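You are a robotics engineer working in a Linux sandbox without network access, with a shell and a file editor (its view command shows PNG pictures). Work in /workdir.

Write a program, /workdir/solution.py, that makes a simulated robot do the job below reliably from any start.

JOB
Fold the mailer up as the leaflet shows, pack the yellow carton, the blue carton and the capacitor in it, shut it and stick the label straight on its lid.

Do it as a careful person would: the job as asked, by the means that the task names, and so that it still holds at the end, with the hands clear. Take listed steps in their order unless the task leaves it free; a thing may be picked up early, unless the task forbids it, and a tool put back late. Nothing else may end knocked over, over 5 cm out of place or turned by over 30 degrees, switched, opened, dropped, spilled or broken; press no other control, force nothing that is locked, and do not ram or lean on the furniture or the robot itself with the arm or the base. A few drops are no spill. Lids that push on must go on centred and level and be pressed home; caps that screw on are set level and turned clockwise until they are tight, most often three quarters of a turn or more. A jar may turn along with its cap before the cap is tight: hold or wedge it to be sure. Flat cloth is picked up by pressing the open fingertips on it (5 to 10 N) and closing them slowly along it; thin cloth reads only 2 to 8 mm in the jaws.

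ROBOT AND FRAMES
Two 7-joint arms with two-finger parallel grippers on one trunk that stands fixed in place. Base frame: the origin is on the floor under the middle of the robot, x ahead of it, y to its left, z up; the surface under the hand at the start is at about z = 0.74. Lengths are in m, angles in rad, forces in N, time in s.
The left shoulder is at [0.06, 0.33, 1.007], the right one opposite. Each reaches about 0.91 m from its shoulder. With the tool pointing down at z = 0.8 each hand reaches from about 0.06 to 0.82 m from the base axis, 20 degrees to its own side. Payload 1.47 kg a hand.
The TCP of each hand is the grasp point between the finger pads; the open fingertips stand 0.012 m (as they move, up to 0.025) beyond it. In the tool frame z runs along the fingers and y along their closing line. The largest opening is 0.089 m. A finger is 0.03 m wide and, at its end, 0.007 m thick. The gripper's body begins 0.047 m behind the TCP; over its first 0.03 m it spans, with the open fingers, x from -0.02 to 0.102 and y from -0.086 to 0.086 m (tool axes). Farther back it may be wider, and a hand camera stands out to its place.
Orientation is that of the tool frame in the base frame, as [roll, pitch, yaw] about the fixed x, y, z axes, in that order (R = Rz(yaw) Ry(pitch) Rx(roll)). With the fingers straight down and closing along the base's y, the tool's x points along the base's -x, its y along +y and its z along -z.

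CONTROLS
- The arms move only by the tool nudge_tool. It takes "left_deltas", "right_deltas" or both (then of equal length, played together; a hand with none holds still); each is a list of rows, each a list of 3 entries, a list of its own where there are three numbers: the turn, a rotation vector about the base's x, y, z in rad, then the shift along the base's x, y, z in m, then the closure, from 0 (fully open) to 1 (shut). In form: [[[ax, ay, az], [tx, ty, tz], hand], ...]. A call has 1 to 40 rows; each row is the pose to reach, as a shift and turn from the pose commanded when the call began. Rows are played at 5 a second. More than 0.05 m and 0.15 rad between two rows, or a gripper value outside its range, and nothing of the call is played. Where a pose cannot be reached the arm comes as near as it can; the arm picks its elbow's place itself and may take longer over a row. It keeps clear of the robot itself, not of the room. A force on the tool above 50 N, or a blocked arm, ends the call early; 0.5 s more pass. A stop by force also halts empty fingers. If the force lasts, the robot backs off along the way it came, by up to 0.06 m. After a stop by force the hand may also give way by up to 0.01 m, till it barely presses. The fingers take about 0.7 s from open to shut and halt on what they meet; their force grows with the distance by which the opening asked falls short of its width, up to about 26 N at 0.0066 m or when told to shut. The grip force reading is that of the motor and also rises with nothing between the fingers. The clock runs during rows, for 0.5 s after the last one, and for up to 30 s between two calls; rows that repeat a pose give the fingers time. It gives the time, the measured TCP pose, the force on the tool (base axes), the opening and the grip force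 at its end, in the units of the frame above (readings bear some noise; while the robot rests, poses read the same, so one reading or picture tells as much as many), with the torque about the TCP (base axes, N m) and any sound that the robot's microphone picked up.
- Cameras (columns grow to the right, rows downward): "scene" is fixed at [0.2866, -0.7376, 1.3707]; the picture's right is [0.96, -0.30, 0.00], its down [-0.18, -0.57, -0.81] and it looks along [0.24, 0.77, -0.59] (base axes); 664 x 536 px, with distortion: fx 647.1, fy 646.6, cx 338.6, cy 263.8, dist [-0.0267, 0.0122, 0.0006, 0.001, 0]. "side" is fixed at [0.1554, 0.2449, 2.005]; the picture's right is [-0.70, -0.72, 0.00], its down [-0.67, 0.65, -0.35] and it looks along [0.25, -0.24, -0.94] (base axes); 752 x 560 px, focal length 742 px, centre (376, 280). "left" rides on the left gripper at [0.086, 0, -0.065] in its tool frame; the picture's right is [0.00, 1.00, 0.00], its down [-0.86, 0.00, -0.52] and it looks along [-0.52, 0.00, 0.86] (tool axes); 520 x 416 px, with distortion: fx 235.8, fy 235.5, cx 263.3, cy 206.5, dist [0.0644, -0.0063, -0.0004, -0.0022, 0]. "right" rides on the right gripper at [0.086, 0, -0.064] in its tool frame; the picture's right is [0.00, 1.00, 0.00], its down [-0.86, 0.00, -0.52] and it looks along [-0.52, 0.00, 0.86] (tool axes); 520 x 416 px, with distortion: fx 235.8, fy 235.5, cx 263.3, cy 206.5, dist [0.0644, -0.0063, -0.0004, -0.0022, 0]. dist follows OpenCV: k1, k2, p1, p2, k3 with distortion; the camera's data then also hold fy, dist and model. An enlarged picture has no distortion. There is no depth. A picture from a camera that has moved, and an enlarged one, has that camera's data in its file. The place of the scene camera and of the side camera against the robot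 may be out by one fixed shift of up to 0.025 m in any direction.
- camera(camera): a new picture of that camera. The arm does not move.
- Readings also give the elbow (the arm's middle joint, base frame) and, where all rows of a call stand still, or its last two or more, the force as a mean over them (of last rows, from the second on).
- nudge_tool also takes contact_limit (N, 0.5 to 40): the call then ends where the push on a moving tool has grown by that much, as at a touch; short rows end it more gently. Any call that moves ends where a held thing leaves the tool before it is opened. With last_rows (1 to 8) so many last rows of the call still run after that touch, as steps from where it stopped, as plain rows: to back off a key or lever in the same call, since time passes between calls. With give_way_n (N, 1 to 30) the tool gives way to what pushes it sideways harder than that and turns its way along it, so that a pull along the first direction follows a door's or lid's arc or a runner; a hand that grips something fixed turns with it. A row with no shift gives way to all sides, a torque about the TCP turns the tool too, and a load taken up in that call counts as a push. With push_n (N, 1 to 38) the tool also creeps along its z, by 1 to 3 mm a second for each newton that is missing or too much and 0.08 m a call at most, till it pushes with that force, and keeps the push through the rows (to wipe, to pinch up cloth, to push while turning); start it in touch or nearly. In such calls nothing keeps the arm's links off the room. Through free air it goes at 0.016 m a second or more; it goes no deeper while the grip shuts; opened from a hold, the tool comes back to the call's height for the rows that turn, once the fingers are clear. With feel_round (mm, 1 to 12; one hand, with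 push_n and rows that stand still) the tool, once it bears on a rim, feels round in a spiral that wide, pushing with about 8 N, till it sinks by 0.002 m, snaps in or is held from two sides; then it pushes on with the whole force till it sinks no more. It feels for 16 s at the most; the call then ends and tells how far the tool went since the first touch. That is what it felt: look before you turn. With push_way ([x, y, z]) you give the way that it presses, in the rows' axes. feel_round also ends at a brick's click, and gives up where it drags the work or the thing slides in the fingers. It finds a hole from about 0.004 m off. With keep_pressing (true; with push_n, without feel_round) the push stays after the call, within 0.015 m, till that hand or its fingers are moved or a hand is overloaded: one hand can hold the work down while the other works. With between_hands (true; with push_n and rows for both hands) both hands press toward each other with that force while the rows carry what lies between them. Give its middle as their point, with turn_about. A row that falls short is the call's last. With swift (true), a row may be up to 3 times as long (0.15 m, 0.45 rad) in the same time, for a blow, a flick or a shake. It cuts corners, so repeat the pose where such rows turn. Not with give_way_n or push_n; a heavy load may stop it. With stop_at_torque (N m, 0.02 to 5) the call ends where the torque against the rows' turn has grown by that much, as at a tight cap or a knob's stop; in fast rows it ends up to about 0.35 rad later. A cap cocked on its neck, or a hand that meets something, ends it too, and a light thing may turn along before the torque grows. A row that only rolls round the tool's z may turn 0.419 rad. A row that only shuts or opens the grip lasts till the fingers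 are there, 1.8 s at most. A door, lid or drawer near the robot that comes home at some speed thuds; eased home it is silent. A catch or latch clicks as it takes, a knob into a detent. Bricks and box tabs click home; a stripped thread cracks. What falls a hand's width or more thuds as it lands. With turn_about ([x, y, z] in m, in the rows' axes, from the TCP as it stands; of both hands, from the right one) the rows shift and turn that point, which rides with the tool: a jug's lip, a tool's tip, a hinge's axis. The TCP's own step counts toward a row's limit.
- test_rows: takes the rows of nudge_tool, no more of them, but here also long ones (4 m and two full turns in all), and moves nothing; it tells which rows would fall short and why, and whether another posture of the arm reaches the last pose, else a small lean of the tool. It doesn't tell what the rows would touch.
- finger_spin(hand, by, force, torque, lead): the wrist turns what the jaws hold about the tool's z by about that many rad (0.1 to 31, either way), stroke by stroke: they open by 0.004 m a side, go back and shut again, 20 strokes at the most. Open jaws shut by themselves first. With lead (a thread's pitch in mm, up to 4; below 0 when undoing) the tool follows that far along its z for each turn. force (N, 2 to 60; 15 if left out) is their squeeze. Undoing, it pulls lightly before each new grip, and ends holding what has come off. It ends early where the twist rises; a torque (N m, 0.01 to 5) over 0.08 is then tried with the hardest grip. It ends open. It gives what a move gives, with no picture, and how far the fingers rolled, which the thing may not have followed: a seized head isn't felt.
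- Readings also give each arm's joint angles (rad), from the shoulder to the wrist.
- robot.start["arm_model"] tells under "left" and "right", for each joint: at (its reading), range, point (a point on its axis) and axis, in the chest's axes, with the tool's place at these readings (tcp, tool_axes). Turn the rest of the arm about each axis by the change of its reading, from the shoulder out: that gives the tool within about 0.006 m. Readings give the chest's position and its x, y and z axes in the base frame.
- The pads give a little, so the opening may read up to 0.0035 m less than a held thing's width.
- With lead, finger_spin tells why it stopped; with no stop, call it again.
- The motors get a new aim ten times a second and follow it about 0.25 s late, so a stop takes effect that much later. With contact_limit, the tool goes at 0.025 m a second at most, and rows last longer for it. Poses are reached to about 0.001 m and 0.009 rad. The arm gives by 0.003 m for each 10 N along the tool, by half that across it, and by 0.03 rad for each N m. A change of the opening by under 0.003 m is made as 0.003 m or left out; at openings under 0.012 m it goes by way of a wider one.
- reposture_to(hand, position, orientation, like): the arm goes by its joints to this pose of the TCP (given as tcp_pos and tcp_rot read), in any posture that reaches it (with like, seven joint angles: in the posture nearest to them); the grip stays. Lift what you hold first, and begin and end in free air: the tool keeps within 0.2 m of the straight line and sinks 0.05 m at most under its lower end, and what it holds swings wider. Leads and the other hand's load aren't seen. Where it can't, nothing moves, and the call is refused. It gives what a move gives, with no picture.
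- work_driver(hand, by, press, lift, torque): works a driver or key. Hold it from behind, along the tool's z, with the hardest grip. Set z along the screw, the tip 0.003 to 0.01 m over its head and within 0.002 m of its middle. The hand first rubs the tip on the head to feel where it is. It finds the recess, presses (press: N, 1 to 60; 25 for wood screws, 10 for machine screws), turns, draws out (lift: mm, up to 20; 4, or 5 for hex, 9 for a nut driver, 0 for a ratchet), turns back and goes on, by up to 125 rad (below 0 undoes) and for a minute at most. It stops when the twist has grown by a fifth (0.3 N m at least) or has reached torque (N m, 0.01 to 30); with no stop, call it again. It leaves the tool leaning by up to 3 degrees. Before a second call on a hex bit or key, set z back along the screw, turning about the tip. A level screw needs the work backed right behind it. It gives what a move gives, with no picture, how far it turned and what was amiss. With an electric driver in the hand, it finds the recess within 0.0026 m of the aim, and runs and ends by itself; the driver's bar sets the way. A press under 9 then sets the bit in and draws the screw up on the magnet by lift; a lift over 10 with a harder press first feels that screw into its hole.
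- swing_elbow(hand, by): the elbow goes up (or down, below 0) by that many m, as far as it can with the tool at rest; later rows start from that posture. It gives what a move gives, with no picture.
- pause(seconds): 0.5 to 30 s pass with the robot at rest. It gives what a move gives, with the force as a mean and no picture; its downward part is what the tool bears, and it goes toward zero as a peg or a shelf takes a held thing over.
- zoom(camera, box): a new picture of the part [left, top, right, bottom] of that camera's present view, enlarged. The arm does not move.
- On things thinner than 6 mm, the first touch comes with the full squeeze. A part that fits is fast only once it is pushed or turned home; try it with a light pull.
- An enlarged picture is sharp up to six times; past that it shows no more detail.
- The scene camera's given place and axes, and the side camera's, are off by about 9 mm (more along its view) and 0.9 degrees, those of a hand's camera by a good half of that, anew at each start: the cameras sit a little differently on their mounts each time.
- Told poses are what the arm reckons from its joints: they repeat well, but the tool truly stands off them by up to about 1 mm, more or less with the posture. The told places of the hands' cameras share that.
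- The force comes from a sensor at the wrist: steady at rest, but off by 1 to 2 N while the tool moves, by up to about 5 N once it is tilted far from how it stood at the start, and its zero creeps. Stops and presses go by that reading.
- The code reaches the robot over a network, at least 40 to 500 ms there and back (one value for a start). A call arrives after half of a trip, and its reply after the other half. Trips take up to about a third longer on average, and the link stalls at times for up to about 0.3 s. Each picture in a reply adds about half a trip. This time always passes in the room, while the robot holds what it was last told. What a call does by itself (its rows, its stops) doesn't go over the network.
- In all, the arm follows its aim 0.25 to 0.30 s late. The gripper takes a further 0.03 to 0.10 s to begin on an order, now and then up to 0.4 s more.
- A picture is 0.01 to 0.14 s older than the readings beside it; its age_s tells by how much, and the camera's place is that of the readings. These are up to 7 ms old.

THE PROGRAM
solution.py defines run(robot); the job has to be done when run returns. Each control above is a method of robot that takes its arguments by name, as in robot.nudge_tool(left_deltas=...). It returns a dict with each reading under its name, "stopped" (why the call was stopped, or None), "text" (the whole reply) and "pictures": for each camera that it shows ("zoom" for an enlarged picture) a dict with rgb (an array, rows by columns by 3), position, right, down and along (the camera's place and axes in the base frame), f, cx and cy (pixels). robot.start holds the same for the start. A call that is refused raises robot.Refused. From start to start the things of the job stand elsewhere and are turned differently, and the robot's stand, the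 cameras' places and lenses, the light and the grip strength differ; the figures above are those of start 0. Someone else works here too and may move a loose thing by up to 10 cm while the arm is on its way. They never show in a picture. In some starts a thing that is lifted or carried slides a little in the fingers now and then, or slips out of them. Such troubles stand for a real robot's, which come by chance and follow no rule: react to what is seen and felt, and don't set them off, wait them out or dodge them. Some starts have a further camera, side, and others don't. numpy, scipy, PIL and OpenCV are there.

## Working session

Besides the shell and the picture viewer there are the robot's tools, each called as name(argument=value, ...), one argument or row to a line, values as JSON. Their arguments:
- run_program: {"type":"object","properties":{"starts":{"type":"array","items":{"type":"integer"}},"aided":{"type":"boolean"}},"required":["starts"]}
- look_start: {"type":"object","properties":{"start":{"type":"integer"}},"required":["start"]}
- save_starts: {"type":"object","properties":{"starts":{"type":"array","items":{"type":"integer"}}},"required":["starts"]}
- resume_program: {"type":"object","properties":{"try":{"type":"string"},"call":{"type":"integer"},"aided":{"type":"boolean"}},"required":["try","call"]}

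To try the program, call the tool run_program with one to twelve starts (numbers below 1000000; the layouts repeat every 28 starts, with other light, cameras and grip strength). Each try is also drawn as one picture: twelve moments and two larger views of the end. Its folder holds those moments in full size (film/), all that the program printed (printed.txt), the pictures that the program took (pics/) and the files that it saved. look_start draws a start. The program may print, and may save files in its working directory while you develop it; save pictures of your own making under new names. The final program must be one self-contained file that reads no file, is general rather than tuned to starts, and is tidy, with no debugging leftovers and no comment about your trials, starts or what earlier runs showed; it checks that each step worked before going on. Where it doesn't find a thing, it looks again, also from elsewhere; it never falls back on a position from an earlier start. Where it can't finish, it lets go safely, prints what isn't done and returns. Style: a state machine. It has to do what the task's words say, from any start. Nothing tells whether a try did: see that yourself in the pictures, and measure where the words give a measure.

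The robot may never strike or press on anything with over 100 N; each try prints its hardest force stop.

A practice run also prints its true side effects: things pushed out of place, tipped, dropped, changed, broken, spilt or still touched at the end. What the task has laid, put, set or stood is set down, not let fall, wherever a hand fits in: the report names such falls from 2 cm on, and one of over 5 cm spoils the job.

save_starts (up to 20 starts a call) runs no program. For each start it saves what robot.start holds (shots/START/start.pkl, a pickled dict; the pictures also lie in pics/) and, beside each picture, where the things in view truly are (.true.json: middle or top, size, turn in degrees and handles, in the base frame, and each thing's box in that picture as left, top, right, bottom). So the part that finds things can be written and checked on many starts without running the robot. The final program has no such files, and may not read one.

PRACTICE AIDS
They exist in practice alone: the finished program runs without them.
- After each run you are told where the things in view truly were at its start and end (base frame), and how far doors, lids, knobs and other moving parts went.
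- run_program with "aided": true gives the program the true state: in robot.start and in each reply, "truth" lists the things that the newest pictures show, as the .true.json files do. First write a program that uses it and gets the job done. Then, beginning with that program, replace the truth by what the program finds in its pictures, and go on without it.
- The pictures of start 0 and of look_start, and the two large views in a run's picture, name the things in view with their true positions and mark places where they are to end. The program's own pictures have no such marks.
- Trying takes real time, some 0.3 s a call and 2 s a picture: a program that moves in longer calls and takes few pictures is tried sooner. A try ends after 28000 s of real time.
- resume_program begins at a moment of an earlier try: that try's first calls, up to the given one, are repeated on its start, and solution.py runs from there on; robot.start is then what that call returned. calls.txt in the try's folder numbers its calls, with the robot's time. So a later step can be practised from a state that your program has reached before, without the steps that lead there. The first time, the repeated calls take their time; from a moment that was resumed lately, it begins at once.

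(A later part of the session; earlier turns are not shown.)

```bash
cd /workdir && sed -n 400,760p dev/job.py
```

```text
            check(self.near_mailer(name, 0), f'the {name} is not in the mailer')
            leaves_room = abs(goal) < 23 or (np.sign(goal) * corners[:, 0]).min() > abs(goal) - half - 4
            if leaves_room and (np.abs(corners[:, :2]) < ROOM_INSIDE).all():
                return
            self.shift_item(name, hand, goal)
        raise Setback(f'the {name} lies in the way')

    def near_mailer(self, name, margin):
        return (np.abs(self.mailer.frame.local(self.items[name].frame.origin)[:2]) < np.add((HALF_U, HALF_V), margin)).all()

    # ------------------------------------------------------------ laying out
    def drag(self, stroke):
        """Press both hands on the blank and draw them along their paths. Gives the number of the last pose reached."""
        arms = self.arms
        self.travel({hand: [within_reach(hand, path[0].moved(UP * 150)), path[0].moved(UP * 25), path[0].moved(UP * 3)]
                     for hand, path in stroke.items()})
        arms.attempt({hand: [pose.moved(UP * 3) for pose in path[:1] * 6 + path] for hand, path in stroke.items()},
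                     step=20, dwell=2, push_n=9, push_way=[0, 0, -1])
        last = np.argmin(sum(np.linalg.norm([pose.at - arms.aim[hand].at for pose in path], axis=1) for hand, path in stroke.items()))
        arms.move({hand: [path[last].moved(UP * 14), path[last].moved(UP * 35)] for hand, path in stroke.items()})
        for hand in HANDS:
            arms.resync(hand)
        arms.move({hand: within_reach(hand, path[last].moved(UP * 150)) for hand, path in stroke.items()})
        return last

    def align(self):
        """Clear the items out of the way and drag the blank, with both hands, to the place of work."""
        for _ in range(20):
            frame = self.mailer.frame
            there = np.linalg.norm(frame.origin - self.place.origin) < 9 and abs(wrap(frame.yaw - self.place.yaw)) < 3.5
            route = self.table.route(frame, frame if there else self.place, list(self.items.values()))
            taken = cells_of(BLANK, route) | cells_of(LOW_WORK, route[-1])
            in_the_way = [name for name, item in self.items.items() if distance_to(taken)[footprint([item])].min() < 12]
            if in_the_way:
                name = in_the_way[0]
                self.set_aside(name, self.fetch(name, False)[0], taken, self.items[name].frame.origin)
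                continue
            if there:
                return
            self.mailer = Mailer(Frame(*route[self.drag(self.table.stroke(route))]))
            self.look(slack=12)
        raise Setback('the blank does not come to the place of work')

    # ------------------------------------------------------------ folding
    def lift_by_friction(self):
        """Press a pad against the front edge and raise it, and the base with it, round the back crease."""
        arms, box = self.arms, self.mailer
        depth = 5.0 if box.frame.world(FRONT_EDGE)[0] < self.table.edge - 2 else 0.3
        self.travel({'left': [edge_pose(box, 0, -8, 100), edge_pose(box, 0, -8, 8)]})
        idle, overlap = arms.force('left'), 5.4
        arms.move({'left': [edge_pose(box, 0, v, -depth) for v in (-6, -6, overlap)]}, step=4, dwell=2)
        overlap += np.clip((10.5 - (idle - arms.force('left')) @ box.frame.axes[:, 1]) / 1.8, -3, 5.5)
        arms.move({'left': edge_pose(box, 0, -2, -depth)}, step=4)
        press = [edge_pose(box, 0, v, z - depth) for v, z in [(1, 0), (4, 0)] + [(overlap, z) for z in (0, 0, 0, 1.5, 3, 5, 8)]]
        lift = [edge_pose(box, a, overlap * (1 - 0.6 * sin(a) ** 2), -depth) for a in (*range(6, 47, 5), 46, 46, 37, 29, 22)]
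        arms.move({'left': press + lift + [edge_pose(box, 22, -14), ramp_pose(box, 25, 30), ramp_pose(box, 12, 22), ramp_pose(box, 12)]})

    def start_creases(self):
        """Tip the base up while the back wall is pinned. Then pin the base, so that the front wall rises on the finger under it."""
        arms, box = self.arms, self.mailer
        if box.angles['back'] > 10 and box.angles['front'] > 20:
            return
        self.release()
        self.hold, self.working = ('right', 'back'), ['front', 'back']
        self.pin('right', pin_pose(box, 18, 85, AWAY, (28, 0)), 26)
        if box.angles['front'] > 20:
            self.travel({'left': [ramp_pose(box, 12, 30).moved(UP * 90), ramp_pose(box, 12, 30)]})
            arms.move({'left': [ramp_pose(box, 18, 0, tipped) for tipped in (0, 10, 20, 30, 42, 42, 42, 30, 15, 0)]})
        else:
            self.lift_by_friction()
        arms.ease('right')
        pose = base_pin_pose(box)
        arms.move({'right': [arms.aim['right'].moved(UP * 35), pose.moved(UP * 45), pose.moved(UP * 1.5)]})
        self.hold = 'right', 'base'
        arms.bear('right', 26)
        arms.move({'left': [ramp_pose(box, a) for a in (20, 30, 40, 50, 60, 70, 70, 55, 40)]
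                   + [ramp_pose(box, 40, 25), ramp_pose(box, 40, 25).moved(UP * 80)]})
        angles, self.working = self.look({'back': 13, 'front': 25}), ()
        check(angles['back'] > 10 and angles['front'] > 20, 'the walls have not stayed up')

    def raise_lid(self):
        if self.hold != ('right', 'base'):
            self.release()
            self.hold = 'right', 'base'
            self.pin('right', base_pin_pose(self.mailer), 26)
            self.look({'back': self.mailer.angles['back']})
        box, start, self.working = self.mailer, self.mailer.angles['back'], ['back']
        check(start > 10, 'the lid lies too low to get under', redo='crease')
        self.travel({'left': way_behind_lid(box, 'left', max(start - 8, 7.5))})
        self.arms.move({'left': [lid_pose(box, 'left', a, min(a / 3, 10)) for a in np.linspace(start + 3, 85, 8)]
                        + [lid_pose(box, 'left', a, lid) for a, lid in ((85, 10), (85, 10), (70, 4), (50, 0))]
                        + way_behind_lid(box, 'left', 30)[::-1]})
        self.assume({'back': 38})

    def fold_back(self):
        """Card springs back by nearly half, so each fold is taken far over and held there."""
        arms = self.arms
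        self.hold_side_panel()
        start = self.look({'back': self.mailer.angles['back']}, facing=True)['back']
        check(start > 25, 'the lid has not stayed up', redo='lid')
        box, top, self.working = self.mailer, 156 + 4 * (start > 60), ['back']
        self.travel({'left': way_behind_lid(box, 'left', max(start - 12, 6))})
        over = [lid_pose(box, 'left', a, np.clip((a - start) / 5, 0, 10)) for a in np.linspace(start - 5, 132, 11)]
        slide = [back_pose(box, 134, height) for height in (150, 125, 100, 75, 48)]
        arms.move({'left': over + slide + [back_pose(box, a, 48) for a in (140, 146, 151, top)]})
        arms.wait(8)
        arms.move({'left': [back_pose(box, 145, 48)] + slide[::-1] + over[-1:]
                   + [lid_pose(box, 'left', a, (a - 90) / 8) for a in range(125, 80, -10)] + way_behind_lid(box, 'left', 72)[::-1]})
        check(77 < self.look({'back': 86})['back'] < 105, 'the back wall does not stand upright')

    def fold_front(self):
        arms = self.arms
        self.hold_side_panel()
        box, start, self.working = self.mailer, self.mailer.angles['front'], ['front']
        entry = front_pose(box, max(start - 12, 10)).moved(self.along(0, -25, 5))
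        self.travel({'left': [entry.moved(UP * 90), entry]})
        arms.move({'left': [front_pose(box, a) for a in np.linspace(start, 146 + 5 * (start > 60), 12)]})
        arms.wait(6)
        arms.move({'left': [front_pose(box, a) for a in range(135, 60, -10)] + [front_pose(box, 65).moved(self.along(0, -10, 100))]})
        self.rest('left')
        self.release()
        check(75 < self.look({'front': 82})['front'] < 105, 'the front wall does not stand upright')

    def swing_flap(self, hand, pose_at, start, top, way_in):
        """Push a flap round from `start` to `top`, hold it there and let it come back."""
        entry = pose_at(start - 27)
        self.travel({hand: [entry.moved(self.along(*shift)) for shift in way_in] + [entry]})
        self.arms.move({hand: [pose_at(a) for a in np.linspace(start, top, 11)]})
        self.arms.wait(5)
        self.arms.move({hand: [pose_at(a) for a in np.linspace(top - 15, 60, 6)]
                        + [pose_at(60).moved(self.along(SIDES[hand] * u, v, z)) for u, v, z in ((40, 0, 15), (60, -25, 100))]})

    def fold_ears(self, side):
        s = SIDES[side]
        self.hold_wall(OTHER[side], 'front')
        folded = {f'{side} {end} ear': 85 for end in ('back', 'front')}
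        self.working = list(folded)
        for end in ('back', 'front'):
            self.swing_flap(side, lambda a: ear_pose(self.mailer, side, end, a), 0, 148, ((s * 35, 0, 110), (s * 35, 0, 30)))
        angles = self.look(folded)
        check(min(angles[name] for name in folded) > 42, 'an ear has not stayed in')
        self.assume(folded)

    def raise_side(self, side):
        """Tip the mailer to get a finger under the flat side, and bend that up until it stays off the table."""
        arms, s, other, outer = self.arms, SIDES[side], OTHER[side], side + ' outer'
        self.hold_wall(other, 'front')
        box, self.working = self.mailer, [outer]
        if box.angles[outer] > 20:
            return
        beside = box.frame.pose((s * 245, 0, 11), INWARD[side], (s * 30, -6))
        self.travel({side: [beside.moved(UP * 130), beside.moved(UP * 60)]})
        arms.ease(other)
        level = arms.aim[other]
        arms.move({other: level.turned(self.along(0, -s * 8, 0), box.frame.world((-s * HALF_U, 0, 0))), side: beside}, step=15)
        arms.move({side: beside.moved(self.along(-s * 35, 0, 0))})
        arms.move({other: level}, step=5)
        arms.bear(other, 12)
        path = [side_pose(box, side, a, 10) for a in (13, 25, 37, 49, 61, 73, 61, 49, 37, 25)]
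        arms.move({side: path + [path[-1].moved(self.along(s * 45, 0, z)) for z in (0, 110)]})
        check(self.look({outer: 35}, slack=7, facing=True)[outer] > 20, 'the side has not stayed up')
        if np.linalg.norm(self.mailer.frame.origin - box.frame.origin) > 4:
            self.release()

    def roll_side(self, side):
        """Fold the side up and over the ears, and press its tab into the slot."""
        arms, s = self.arms, SIDES[side]
        locked = {f'{side} outer': 90, f'{side} top': 92, f'{side} inner': 88}
        self.hold_wall(OTHER[side], 'front')
        box, self.working, clicks = self.mailer, list(locked), arms.clicks
        way_in = way_behind_lid(box, side, 68)
        self.travel({side: way_in + [lid_pose(box, side, a) for a in (80, 90, 99, 90, 75)] + way_in[:0:-1]})
        rise = [side_pose(box, side, a, 10) for a in np.linspace(box.angles[side + ' outer'] - 12, 85, 6)]
        arms.move({side: [rise[0].moved(self.along(s * 45, 0, z)) for z in (110, 0)] + rise
                   + [side_pose(box, side, 90, curl) for curl in (20, 35, 50, 65, 75)]})
        arms.move({side: roll_pose(box, side, -15, 102)}, dwell=2)
        arms.move({side: [roll_pose(box, side, *step) for step in ((0, 102), (12, 100), (22, 92), (35, 89), (50, 88.5))]}, step=10)
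        arms.move({side: [straddle_pose(box, side, 58, 89, 22), straddle_pose(box, side, 60, 89, 11)]}, step=5)
        arms.move({side: [straddle_pose(box, side, 82.6, 82.6, z) for z in (11, 11, 11, 11, 8)]}, step=3, dwell=2)
        arms.move({side: straddle_pose(box, side, 70, 95, 9)}, dwell=2)
        arms.move({side: straddle_pose(box, side, 70, 95, 76)})
        for force in (14, 26):
            arms.move({side: [straddle_pose(box, side, 81, 81, z) for z in (76, 76, 76, 67)]})
            arms.bear(side, force)
            arms.ease(side)
            if arms.clicks > clicks:
                break
        arms.move({side: [straddle_pose(box, side, 81, 81, 95), straddle_pose(box, side, 120, 120, 160).moved(self.along(0, -30, 0))]})
        self.rest(side)
        self.release()
        self.assume({'front': 89, 'back': 89, f'{side} front ear': 90, f'{side} back ear': 90})
        angles = self.look(locked)
        check(arms.clicks > clicks and angles[f'{side} outer'] > 80, 'the side wall has not locked')
        self.assume(locked)

    def fold_wing(self, side):
        s, wing = SIDES[side], side + ' wing'
        self.place = self.table.farther_out(self.place)
        self.hold_wall(OTHER[side], 'side')
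        self.working, before = [wing], self.mailer.frame
        self.swing_flap(side, lambda a: wing_pose(self.mailer, side, a), 0, 163, ((s * 50, 0, 70), (s * 50, 0, 0)))
        check(self.look({wing: 92})[wing] > 65 and abs(wrap(self.mailer.frame.yaw - before.yaw)) < 6, 'the wing has not stayed in')
        self.assume({wing: 92})

    def fold_tuck(self):
        arms = self.arms
        if self.mailer.angles['tuck'] > 35:
            return
        self.hold_rim()
        box, self.working = self.mailer, ['tuck']
        lid, tuck = box.angles['lid'], box.angles['tuck']
        pose = tuck_pose(box, lid, tuck, 50)
        self.travel({'left': [pose.moved(UP * 75 + self.along(-140, 0, 0)), pose.moved(-60 * pose.axes[:, 2]), pose]}, elbow=-1)
        arms.move({'left': pose.but(gap=0)})
        check(1.2 < arms.gap('left') < 6, 'the fingers are not on the tuck flap')
        arms.move({'left': [tuck_pose(box, -a / 9, a, 0) for a in np.linspace(tuck + 10, 90, 9)]})
        arms.wait(4)
        arms.move({'left': [tuck_pose(box, 0, a, 0) for a in (75, 62, 50)]})
        pose = tuck_pose(box, 0, 50, 40)
        arms.move({'left': pose})
        arms.move({'left': [pose.moved(-50 * pose.axes[:, 2]), pose.moved(-50 * pose.axes[:, 2] + UP * 30)]})
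        check(self.look({'tuck': 46})['tuck'] > 28, 'the tuck flap has not stayed bent')

    def reopen(self, way_down):
        """Take the pinched lid back up the way it came, and on until it will stay upright."""
        arms = self.arms
        passed = np.argmin([np.linalg.norm(pose.at - arms.aim['left'].at) for pose in way_down])
        arms.move({'left': way_down[passed::-1] + [vee_pose(self.mailer, lid, 128, 36) for lid in (0, -10, -10, -10)]})
        arms.move({'left': vee_pose(self.mailer, 5, 80, 40, FULL_GAP)})
        self.assume({'lid': 5, 'tuck': 70})

    def shut_lid(self):
        """Pinch the tuck flap toward the lid, so that it passes inside the front wall as the lid comes down."""
        arms = self.arms
        self.working = ['lid', 'tuck']
        if self.mailer.angles['lid'] < 85:
            self.hold_rim()
            box = self.mailer
            lid, tuck = np.clip(box.angles['lid'], 0, 55), box.angles['tuck']
            entry = vee_pose(box, lid, tuck - 14, 40, FULL_GAP)
            self.travel({'left': [entry.moved(UP * 55 + self.along(-140, 0, 0)), entry.moved(UP * 55), entry]}, elbow=-1)
            arms.move({'left': [vee_pose(box, lid + 6 * k ** 0.5, tuck + (110 - tuck) * k, 40, FULL_GAP) for k in np.linspace(0.1, 1, 6)]})
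            arms.move({'left': [vee_pose(box, lid + 8, 120, 38, 70), vee_pose(box, lid + 10, 128, 36)]}, dwell=2)
            down = [vee_pose(box, a, np.interp(a, [20, 50, 70], [128, 124, 112]), np.interp(a, [10, 30, 70], [36, 31, 25]))
                    for a in np.linspace(lid + 15, 70, 8)]
            self.assume({'lid': 20, 'tuck': 70})
            if arms.move({'left': down}, contact_limit=16):
                self.reopen(down)
                raise Setback('the lid has jammed', redo='right wing')
            arms.move({'left': [shutting_pose(box, 72, 72, 45), shutting_pose(box, 74, 74)]}, step=12, dwell=2)
            arms.ease('right')
            arms.move({'right': arms.aim['right'].moved(self.along(20, -30, 20))})
            self.release()
            arms.move({'left': [shutting_pose(box, lid, 80) for lid in (80, 86, 93, 98)]}, step=12, dwell=4, contact_limit=20)
            arms.move({'left': arms.aim['left'].moved(UP * 120)})
        self.assume({'lid': 88, 'tuck': 88})
        check(self.look({'lid': 90})['lid'] > 85, 'the lid has not stayed shut')

    # ------------------------------------------------------------ the label
    def peeling(self, pitch):
        """The way in to the label, the pose under it, the pinch and the way up, with the fingers at this pitch."""
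        feeder, depth = self.label.frame, max(11.5 * sin(pitch) / cos(pitch), 10)
        gap = max((depth + 9) / cos(pitch), 30)
        under = label_pose(feeder, pitch, -30, -depth, gap)
        return ([label_pose(feeder, 70, -70, 120, gap), under.moved(-55 * under.axes[:, 2])], [under],
                [label_pose(feeder, pitch, PINCH, 2, g) for g in (gap, 12, 0)],
                [label_pose(feeder, pitch, PINCH + v, z, 0) for v, z in ((1, 10), (3, 25), (0, 60), (0, 110))])

    def laying(self):
        return [label_pose(self.label_place(), LABEL_PITCH, PINCH + v, z, 0) for v, z in ((0, 85), (0, 5), (-55, 20), (-100, 150))]

    def find_posture(self, spin, ways):
        """Try the right arm's postures in turn. Gives the number of the first of these ways that one of them allows."""
        for elbow in (0, 1, -1):
            self.arms.reposture('right', self.resting('right', spin), elbow)
            for k, way in enumerate(ways):
                if self.arms.can_reach('right', way):
                    return k
        raise OutOfReach('no posture of the arm reaches the label\'s places')

    def peel_label(self):
        """Raise the end that overhangs the feeder with the lower finger, pinch it and lift the label off."""
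        arms = self.arms
        self.look_at_label()
        self.rest(*HANDS)
        spin, choices = self.label.frame.yaw + 180, [self.peeling(pitch) for pitch in (LABEL_PITCH, 33, 45, 53, 60)]
        try:
            choice = self.find_posture(spin, [sum(parts, []) + self.laying() for parts in choices])
        except OutOfReach:
            choice = self.find_posture(spin, [sum(parts, []) for parts in choices])
        way_in, under, pinch, way_up = choices[choice]
        arms.move({'right': way_in})
        arms.move({'right': under}, step=15)
        arms.move({'right': pinch}, step=3, dwell=3)
        check(0.12 < arms.gap('right') < 3.5, 'the label is not between the fingers')
        arms.move({'right': way_up[:-1]}, carrying=True, step=4)
        arms.move({'right': way_up[-1]}, carrying=True, step=20)

    def label_place(self):
        return Frame(*self.mailer.frame.world((LABEL_U, 0, 0))[:2], self.mailer.frame.yaw, TABLE_Z + WALL + CARD)

    def look_at_lid(self, raised):
        """How far the label lies off its place on the lid: across, along and in its turn."""
        place = self.label_place()
        self.view_from({'left': self.eyes.aimed('left', place.origin, (0, 0), 250, OUTWARD['left'] + place.yaw)})
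        fit = fit_laid_label(self.eyes.shoot('left', Item(place, self.label.size).solids(), 70), place, raised)
        check(fit.support > 0.5, 'the label is not to be seen on the lid', redo='peel')
        return fit.values[:3]

    def stick_label(self):
        """Lay the label on the lid, see that it lies straight, and hold it down while the pinching hand lets go."""
        arms, aim = self.arms, self.label_place()

        def lay(v, z, gap=0):
            return label_pose(aim, LABEL_PITCH, PINCH + v, z, gap)

        if not arms.can_reach('right', self.laying()):
            self.find_posture(aim.yaw + 180, [self.laying()])
        for last in (False, False, True):
            arms.move({'right': lay(0, 85)}, carrying=True, step=24)
            arms.move({'right': [lay(0, 60), lay(0, 9)]}, carrying=True, step=6)
            u, v, askew = self.look_at_lid(raised=10)
            if last or np.hypot(u, v) < 3.5 and abs(askew) < 2.5:
                break
            arms.move({'right': lay(0, 60)}, carrying=True, step=6)
            aim = Frame(*aim.world((-u, -v, 0))[:2], aim.yaw - askew, aim.origin[2])
        self.pin('left', self.label_place().pose((0, 20, 1), OUTWARD['left']), 8)
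        arms.move({'right': lay(-2, 8.5, 10)}, dwell=3)
        arms.move({'right': lay(-30, 9.5, 10)}, step=3)
        arms.move({'right': [lay(-50, 24, 10), lay(-100, 150, 10)]}, step=20, leeway=40)
        arms.reposture('right', self.resting('right', aim.yaw + OUTWARD['right']))
        arms.ease('left')
        arms.move({'left': arms.aim['left'].moved(UP * 15)})

    def smooth_label(self):
        """Dab the label down, from the end that sticks already to the other."""
        place = self.label_place()
        dabs = [place.pose((u, v, z), OUTWARD['left']) for v in (27, 13, 0, -13, -27) for u in (-10, 10) for z in (7, 0, -6, -6, -6, 7)]
        if self.arms.aim['left'].at[2] > TABLE_Z + 200:
            self.travel({'left': [dabs[0].moved(UP * 100)]})
        self.arms.move({'left': dabs})
        self.back_out('left')
        check(self.look({'lid': 90})['lid'] > 85, 'the lid has come open')
        u, v, askew = self.look_at_lid(raised=0)
        self.rest(*HANDS)
        if np.hypot(u, v) > 10 or abs(askew) > 6:
            print(f'The label sticks {np.hypot(u, v):.0f} mm and {abs(askew):.0f} degrees off its place.')


def run(robot):
    Job(robot).run()
```

```bash
cd /workdir && cat dev/plan.py dev/model.py
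```

```text
# ---------------------------------------------------------------- room on the table
MIDDLE = np.array([0.0, 45.0, 0.0])
FRONT_EDGE = np.array([-30.0, -HALF_V - WALL, 0.0])
BLANK = [panel[3] for panel in PANELS.values()]
# Where the hands pass below the top of an item, and below the top of the feeder, while they fold.
LOW_WORK = [rectangle(560, 80), rectangle(70, 70, -100, 225)]
HIGH_WORK = [rectangle(680, 170, 0, -28), rectangle(520, 60, 0, 80), rectangle(160, 110, -155, 222)]
# Points of the blank on which a fingertip can drag it.
HANDLES = np.array([(s * u, v, CARD) for s in (-1, 1) for u, v in
                    ((182, 20), (182, -20), (104, -78), (104, 78), (98, 168), (35, 238), (50, -85))])


def probe_points(outlines):
    """Points along the border of these outlines and, more thinly, inside them."""
    mask = cv2.morphologyEx(stamp(outlines, 0, 400), cv2.MORPH_CLOSE, disc(3))
    border = max(cv2.findContours(mask, cv2.RETR_EXTERNAL, cv2.CHAIN_APPROX_NONE)[0], key=len)[::7, 0, ::-1]
    inside = 18 * np.argwhere(cv2.erode(mask, disc(6))[::18, ::18])
    corners = cv2.convexHull(np.vstack(outlines).astype(np.float32))[:, 0]
    return np.vstack([(np.vstack([border, inside]) - len(mask) // 2) * CELL, corners])


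def spread(places, points):
    """Points of the mailer's frame on the table, for an array of places (x, y, yaw)."""
    c, s = cos(places[..., 2:]), sin(places[..., 2:])
    u, v = np.asarray(points, float)[:, :2].T
    return np.stack([places[..., :1] + c * u - s * v, places[..., 1:2] + s * u + c * v], axis=-1)


def cells_of(outlines, places):
    """The cells of the table's grid that these outlines cover at any of these places."""
    return paint([(points - GRID[0, 0])[:, ::-1] / CELL for outline in outlines
                  for points in spread(np.reshape(places, (-1, 3)), outline)], GRID.shape[:2]) > 0


def distance_to(cells):
    return np.minimum(cv2.distanceTransform((~cells).astype(np.uint8), cv2.DIST_L2, 5), 500) * CELL


def lookup(field, points):
    index = np.clip(np.round((points[..., :2] - GRID[0, 0]) / CELL).astype(int), 0, np.array(field.shape) - 1)
    return field[index[..., 0], index[..., 1]]


def lack(value, wanted):
    return np.maximum(wanted - value, 0)


def footprint(items):
    cells = np.zeros(GRID.shape[:2], bool)
    for item in items:
        cells |= cells_of([rectangle(*item.size[:2])], frame_values(item.frame))
    return cells


def drag_lean(hand, points):
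    """How far a dragging hand leans toward its shoulder, for reach. Close by it leans away, so that it does not dig in."""
    return np.interp(np.linalg.norm((points - shoulder(hand))[..., :2], axis=-1), [400, 600, 720], [-20, 0, 22])


def hand_outline(lean, gap):
    """Points round a hand as seen from above, x toward its camera, to which side it leans."""
    body = gap / 2 + 44
    points = [(0, gap / 2 + 12, 0), (-16, body, 60), (16, body, 60), (-37, 50, 80), (37, 50, 80), (0, 50, 140),
              (-55, 17, 120), (-45, 30, 210), (45, 30, 210), (70, 20, 100), (106, 20, 83), (106, 20, 118)]
    return np.array([(x * cos(lean) + z * sin(lean), s * y) for x, y, z in points for s in (-1, 1)])


def detours(first, last, spots):
    """Ways from one place (x, y, turn) to another by each of these spots, turning on the way or on the spot."""
    swing, share = last[2] - first[2], np.linspace(0, 1, 7)[1:, None]
    for early, late in ((0.5, 0.5), (0.0, 1.0)):
        a, b = (np.c_[spots, np.full(len(spots), first[2] + k * swing)][:, None] for k in (early, late))
        turning = np.linspace(0, 1, 2 + int(abs(swing) * (late - early) / 8))[1:, None]
        length = np.linalg.norm(spots - first[:2], axis=1) + np.linalg.norm(spots - last[:2], axis=1) + 50 * late
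        yield length, np.concatenate([first + (a - first) * share, a + (b - a) * turning, b + (last - b) * share], axis=1)


class Table:
    """What is known of the free room on the table."""

    def __init__(self, edge, clutter, label):
        self.edge = edge
        feeder = cells_of([FEEDER, LABEL], frame_values(label.frame))
        clutter = clutter & (GRID[..., 0] > edge + 20) & (distance_to(feeder) > 45)
        _, parts, stats, _ = cv2.connectedComponentsWithStats(clutter.astype(np.uint8))
        self.room = distance_to(clutter & (stats[parts, cv2.CC_STAT_AREA] > 250) | feeder)

    def work_place(self, mailer, items):
        """Where to fold: facing the robot, on the table, within reach and with room for the hands."""
        places = np.stack(np.meshgrid(np.arange(self.edge + 60, 640, 8), np.arange(-150, 300, 10),
                                      np.arange(-120, -50, 3)), axis=-1).reshape(-1, 3).astype(float)
        x, y, yaw = places.T
        askew = np.abs(yaw + 90 - 0.9 * np.degrees(np.arctan2(y, x)))
        cost = 1.2 * askew + 3 * lack(4, askew) + 0.1 * np.abs(y)
        cost += 4 * lack(np.abs(spread(places, [FRONT_EDGE])[:, 0, 0] - self.edge - 3), 20)
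        cost += 0.6 * lack(x, 490) + 0.1 * lack(490, x) + 0.03 * np.hypot(*(places[:, :2] - mailer.frame.origin[:2]).T)
        room = lookup(self.room, spread(places, probe_points(BLANK + HIGH_WORK)))
        cost += 3 * lack(room.min(1), 16) + 50 * (room == 0).sum(1)
        cost += 3 * lack(spread(places, [(-86, -52), (86, -52), (165, -20)])[..., 0].min(1), self.edge + 20)
        for hand, point, lean in (('left', (-62, 226), (-45, -5)), ('right', (18, 85), (28, 0))):
            tip = np.c_[spread(places, [point])[:, 0], np.full(len(x), TABLE_Z + 15)]
            pointing = Pose(UP, 0, lean).axes[:, 2]
            pointing = np.c_[spread(places * [0, 0, 1], [pointing])[:, 0], np.full(len(x), pointing[2])]
            cost += 3 * overreach(hand, tip, pointing)
        taken = distance_to(stamp(BLANK + LOW_WORK, 0, 400) > 0)
        for item in items:
            way = item.frame.origin[:2] - places[:, :2]
            local = np.c_[way[:, 0] * cos(yaw) + way[:, 1] * sin(yaw), way[:, 1] * cos(yaw) - way[:, 0] * sin(yaw)]
            cost += 5 * (lookup(taken, local + 400 + GRID[0, 0]) < 50)
        return Frame(*places[cost.argmin()])

    def farther_out(self, place):
        """The place, moved away from the chest as far as there is room, for work with the fingers pointing forward."""
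        spots = place.world(np.outer(np.arange(0, lack(place.origin[0], 505) + 1, 10), (0, 1, 0)))
        places = np.c_[spots[:, :2], np.full(len(spots), place.yaw)]
        free = lookup(self.room, spread(places, probe_points([rectangle(260, 200)]))).min(1) > 8
        return Frame(*places[max(np.cumprod(free).sum() - 1, 0)])

    def route(self, start, goal, items):
        """Places through which to drag the blank: to some spot, round on that spot, and on to the goal."""
        first, last = (np.r_[frame.world(MIDDLE)[:2], frame.yaw] for frame in (start, goal))
        spots = np.vstack([(first[:2] + last[:2]) / 2, GRID[::4, ::4].reshape(-1, 2)])
        spots = spots[(spots[:, 0] > self.edge + 90) & (spots[:, 0] < 700) & (lookup(self.room, spots) > 150)]
        outline, item_room = probe_points(BLANK) - MIDDLE[:2], distance_to(footprint(items))
        allowed = min(14, lookup(self.room, spread(first, outline)).min())
        best, short = (np.inf, None), wrap(last[2] - first[2])
        for swing in [short] + [short - 360 * np.sign(short)] * int(abs(short) > 120):
            for length, ways in detours(first, np.r_[last[:2], first[2] + swing], spots):
                points = spread(ways, outline)
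                room = lookup(self.room, points)
                cost = 0.5 * abs(swing) + 0.2 * length + 4 * lack(room, allowed).max(2).sum(1) + 50 * (room == 0).sum((1, 2))
                cost += 0.03 * lack(points[..., 0], self.edge - 30).max(2).sum(1)
                cost += 0.3 * lack(lookup(item_room, points), 15).max(2).sum(1)
                if cost.min() < best[0]:
                    best = cost.min(), np.vstack([first, ways[cost.argmin()]])
        way = best[1]
        length = np.r_[0, np.cumsum(np.linalg.norm(np.diff(way, axis=0) * [1, 1, 3], axis=1) + 1e-6)]
        way = np.array([np.interp(np.linspace(0, length[-1], 2 + int(length[-1] / 10)), length, w) for w in way.T]).T
        return np.c_[spread(way, [-MIDDLE])[:, 0], way[:, 2]]

    def stroke(self, route):
        """Poses of both hands that drag the blank along as much of its route as one hold allows."""
        points = spread(route, HANDLES)
        points = np.dstack([points, np.full(points.shape[:2], TABLE_Z + CARD)])
        usable = {}
        for hand, s in SIDES.items():
            way, lean = heading(hand, points), drag_lean(hand, points)
            pointing = np.dstack([cos(way) * sin(lean), sin(way) * sin(lean), -cos(lean)])
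            camera = points[..., :2] + 90 * np.dstack([cos(way - s * 105), sin(way - s * 105)])
            usable[hand] = ((points[..., 0] > self.edge + 12) & (overreach(hand, points, pointing) == 0)
                            & (lookup(self.room, points - 75 * pointing) > 62)
                            & (lookup(self.room, points) > 25) & (lookup(self.room, camera) > 25))
        apart = points[:, :, None] - points[:, None]
        good = usable['left'][:, :, None] & usable['right'][:, None] & (apart[..., 1] > 150)
        good[np.abs(route[:, 2] - route[0, 2]) > 40] = False
        steps = np.cumprod(good, axis=0).sum(0)
        pair = np.unravel_index(np.argmax(steps + np.linalg.norm(apart[0], axis=-1) / 150 * (steps > 1)), steps.shape)
        if steps[pair] < 2:
            raise Setback('the hands find no hold by which to drag the blank')
        stroke = {}
        for hand, k in zip(HANDS, pair):
            track = points[:steps[pair], k]
            way, lean = heading(hand, track.mean(0)), drag_lean(hand, track)
            stroke[hand] = [Pose(p, way - 90 * SIDES[hand], (-a * cos(way), -a * sin(way))) for p, a in zip(track, lean)]
        return stroke

    def parking_place(self, hand, taken, others, near):
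        """A free spot for an item, easy to reach and close to `near`."""
        spots = np.dstack([GRID, np.full(GRID.shape[:2], TABLE_Z + 8)])
        cost = np.linalg.norm(GRID - near[:2], axis=2) + 30 * lack(distance_to(taken), 58)
        cost += 20 * lack(self.room, 62) + 20 * lack(GRID[..., 0], self.edge + 45)
        cost += 15 * lack(distance_to(footprint(others)), 62) + 10 * overreach(hand, spots + (spots - shoulder(hand)) * [0.04, 0.04, 0], -UP)
        return spots[np.unravel_index(cost.argmin(), cost.shape)]

    def carry_way(self, hand, start, end, tall_room):
        """Poses that take a held item low over the table to the place and spin of `end`."""
        first, last = (np.r_[pose.at[:2], pose.spin] for pose in (start, end))
        lean = start.lean @ (cos(start.spin), sin(start.spin))
        spots = np.vstack([(first + last)[:2] / 2, GRID[::4, ::4].reshape(-1, 2)])
        best = np.inf, None
        for length, ways in detours(first, last, spots[np.linalg.norm(spots - spots[0], axis=1) < 280]):
            tips = np.dstack([ways[..., :2], np.full(ways.shape[:2], start.at[2])])
            pointing = -np.dstack([sin(lean) * cos(ways[..., 2]), sin(lean) * sin(ways[..., 2]), 0 * tips[..., 0] + cos(lean)])
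            trouble = 3 * lack(lookup(tall_room, spread(ways, hand_outline(lean, start.gap))), 25).max(2)
            trouble += lack(lookup(self.room, ways), 50) + lack(ways[..., 0], self.edge + 35) + overreach(hand, tips, pointing)
            cost = 0.1 * length + trouble.sum(1) + 5 * trouble.max(1)
            if cost.min() < best[0]:
                best = cost.min(), ways[cost.argmin()]
        return [start.but(at=(x, y, start.at[2]), spin=spin, lean=(lean * cos(spin), lean * sin(spin))) for x, y, spin in best[1]]

    def grasp(self, hand, item, others, tall_room, for_packing):
        """The cost and pose of the best grasp of an item, and whether it can go into the mailer like that."""
        options, item_room = [], distance_to(footprint(others))
        for quarter in range(4):
            width = item.size[1 - quarter % 2]
            middle = heading(hand, item.frame.origin)
            spin = middle + wrap(item.frame.yaw + 90 * quarter - middle)
            place = np.r_[item.frame.origin[:2], spin]
            fingers = spread(place, rectangle(20, width + 28))
            for lean in (PACK_LEAN, 20, 0, -20, -38, 35):
                pose = Pose(item.frame.world((0, 0, 5 + 15 * abs(sin(lean)))), spin,
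                            lean * np.array([cos(spin), sin(spin)]), width + 16)
                outline = spread(place, hand_outline(lean, pose.gap))
                packable = width <= min(item.size[:2]) + 1 and lean in (PACK_LEAN, 20)
                cost = 0.1 * abs(lean - PACK_LEAN) + 3 * lack(168, abs(spin - middle))
                cost += 0.03 * abs(spin - (FACING[hand] - 90 if for_packing else middle))
                cost += 0.1 * width + 0.03 * np.linalg.norm(pose.at - shoulder(hand))
                cost += 3 * overreach(hand, pose.at, pose.axes[:, 2]) + 4 * lack(lookup(item_room, fingers).min(), 12)
                cost += 3 * lack(lookup(self.room, fingers).min(), 20) + 4 * lack(lookup(tall_room, outline).min(), 22)
                cost += 2 * lack(lookup(self.room, outline).min(), 10) * (lean > 20)
                options.append((cost + 25 * (for_packing and not packable), pose, packable))
        return min(options, key=lambda option: option[0])


# ---------------------------------------------------------------- the mailer
# Its frame: u along the base's long side, v from the front wall to the lid, z up.
CARD = 3.0
HALF_U, HALF_V, WALL = 85.8, 51.6, 59.0
EAR_U, WING_U, LID, TUCK = 82.4, 74.7, 99.8, 52.6


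def both_halves(half):
    return half + [(-u, v) for u, v in reversed(half)]


def make_panels():
    """name: (parent, a point of the crease, the way the panel lies from it, its flat outline)"""
    ear = [(82.4, 54.6), (125.6, 54.7), (129.9, 58.9), (129.9, 92.7), (105.3, 107.0), (82.4, 108.5)]
    wing = [(74.7, 112.8), (82.0, 113.9), (92.8, 118.3), (106.6, 129.8), (117.6, 144.2), (124.8, 155.7),
            (125.0, 186.0), (74.7, 204.0)]
    tuck = [(70.1, 210.2), (70.1, 242.6), (67.6, 250.6), (64.1, 256.2), (57.0, 261.0), (49.9, 262.8)]
    panels = {
        'base': (None, (0, 0), (0, 1), both_halves([(85.8, -51.6), (85.8, 51.6)])),
        'front': ('base', (0, -51.6), (0, -1), both_halves([(83.0, -110.6), (83.0, -51.6)])),
        'back': ('base', (0, 51.6), (0, 1), both_halves([(83.0, 51.6), (83.0, 110.4)])),
        'lid': ('back', (0, 110.4), (0, 1), both_halves([(75.3, 110.4), (75.3, 210.2)])),
        'tuck': ('lid', (0, 210.2), (0, 1), both_halves(tuck))}
    for side, s in SIDES.items():
        for name, parent, u, outline in (
                ('front ear', 'front', EAR_U, [(a, -b) for a, b in ear]),
                ('back ear', 'back', EAR_U, ear),
                ('wing', 'lid', WING_U, wing),
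                ('outer', 'base', HALF_U, [(85.8, -53.1), (144.9, -53.1), (144.9, 53.1), (85.8, 53.1)]),
                ('top', side + ' outer', 144.9, [(144.9, -49.1), (151.4, -48.8), (151.4, 48.8), (144.9, 49.1)]),
                ('inner', side + ' top', 151.4, [(151.4, -48.8), (208.9, -46.0), (208.9, 46.0), (151.4, 48.8)])):
            panels[f'{side} {name}'] = (parent, (s * u, 0), (s, 0), [(s * a, b) for a, b in outline])
    return panels


def prism(outline, height):
    return np.array([(u, v, z) for z in (0.0, height) for u, v in outline])


def rectangle(length, width, u=0.0, v=0.0):
    return [(u + a * length / 2, v + b * width / 2) for a, b in ((1, 1), (-1, 1), (-1, -1), (1, -1))]


PANELS = make_panels()
SLABS = {name: prism(panel[3], CARD) for name, panel in PANELS.items()}


def panel_placements(angles):
    """For each panel, the turn and shift that take its points from the flat blank to these folds."""
    placed = {'base': (np.eye(3), np.zeros(3))}
    for name, (parent, crease, way, _) in PANELS.items():
        if parent:
            crease = np.array([*crease, CARD / 2])
            fold = turn(angles.get(name, 0.0) * np.array([way[1], -way[0], 0.0]))
            axes, shift = placed[parent]
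            placed[name] = axes @ fold, shift + axes @ (crease - fold @ crease)
    return placed


class Mailer:
    """Where the mailer lies and how far each of its creases is folded."""

    def __init__(self, frame, angles=()):
        self.frame = frame
        self.angles = {name: 0.0 for name in PANELS if name != 'base'}
        self.angles.update(angles)

    def folded(self, changes):
        return Mailer(self.frame, {**self.angles, **changes})

    def place(self, panel, flat):
        """A point of the flat blank, in the mailer's frame as it is folded now."""
        axes, shift = panel_placements(self.angles)[panel]
        return np.asarray(flat, float) @ axes.T + shift

    def inward(self, panel):
        """The way a panel moves when it is folded further."""
        return panel_placements(self.angles)[panel][0][:, 2]

    def springy(self):
        """The creases that may sag or creep: of what has left the table and is not held by a rolled side."""
        if self.angles['left outer'] > 80:
            return ['lid', 'tuck', 'left wing', 'right wing']
        raised = []
        for name, (parent, *_) in PANELS.items():
            if parent in raised or name in ('front', 'back') and self.angles[name] > 8:
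                raised.append(name)
        return raised

    def solids(self):
        return [self.frame.world(SLABS[name] @ axes.T + shift)
                for name, (axes, shift) in panel_placements(self.angles).items()]


# ---------------------------------------------------------------- the other things
ITEMS = {'yellow carton': (58.0, 36.0, 18.0), 'blue carton': (40.0, 40.0, 17.0), 'capacitor': (47.0, 30.0, 19.0)}
LABEL, LABEL_HEIGHT = rectangle(50.0, 68.0), 75.5
FEEDER = rectangle(120.0, 118.0, 0.0, 48.0)
PACK_LEAN = 10.0


class Item:
    """A cuboid; its size is the extent along its frame's axes."""

    def __init__(self, frame, size):
        self.frame, self.size = frame, size

    def solids(self):
        return [self.frame.world(prism(rectangle(*self.size[:2]), self.size[2]))]
```

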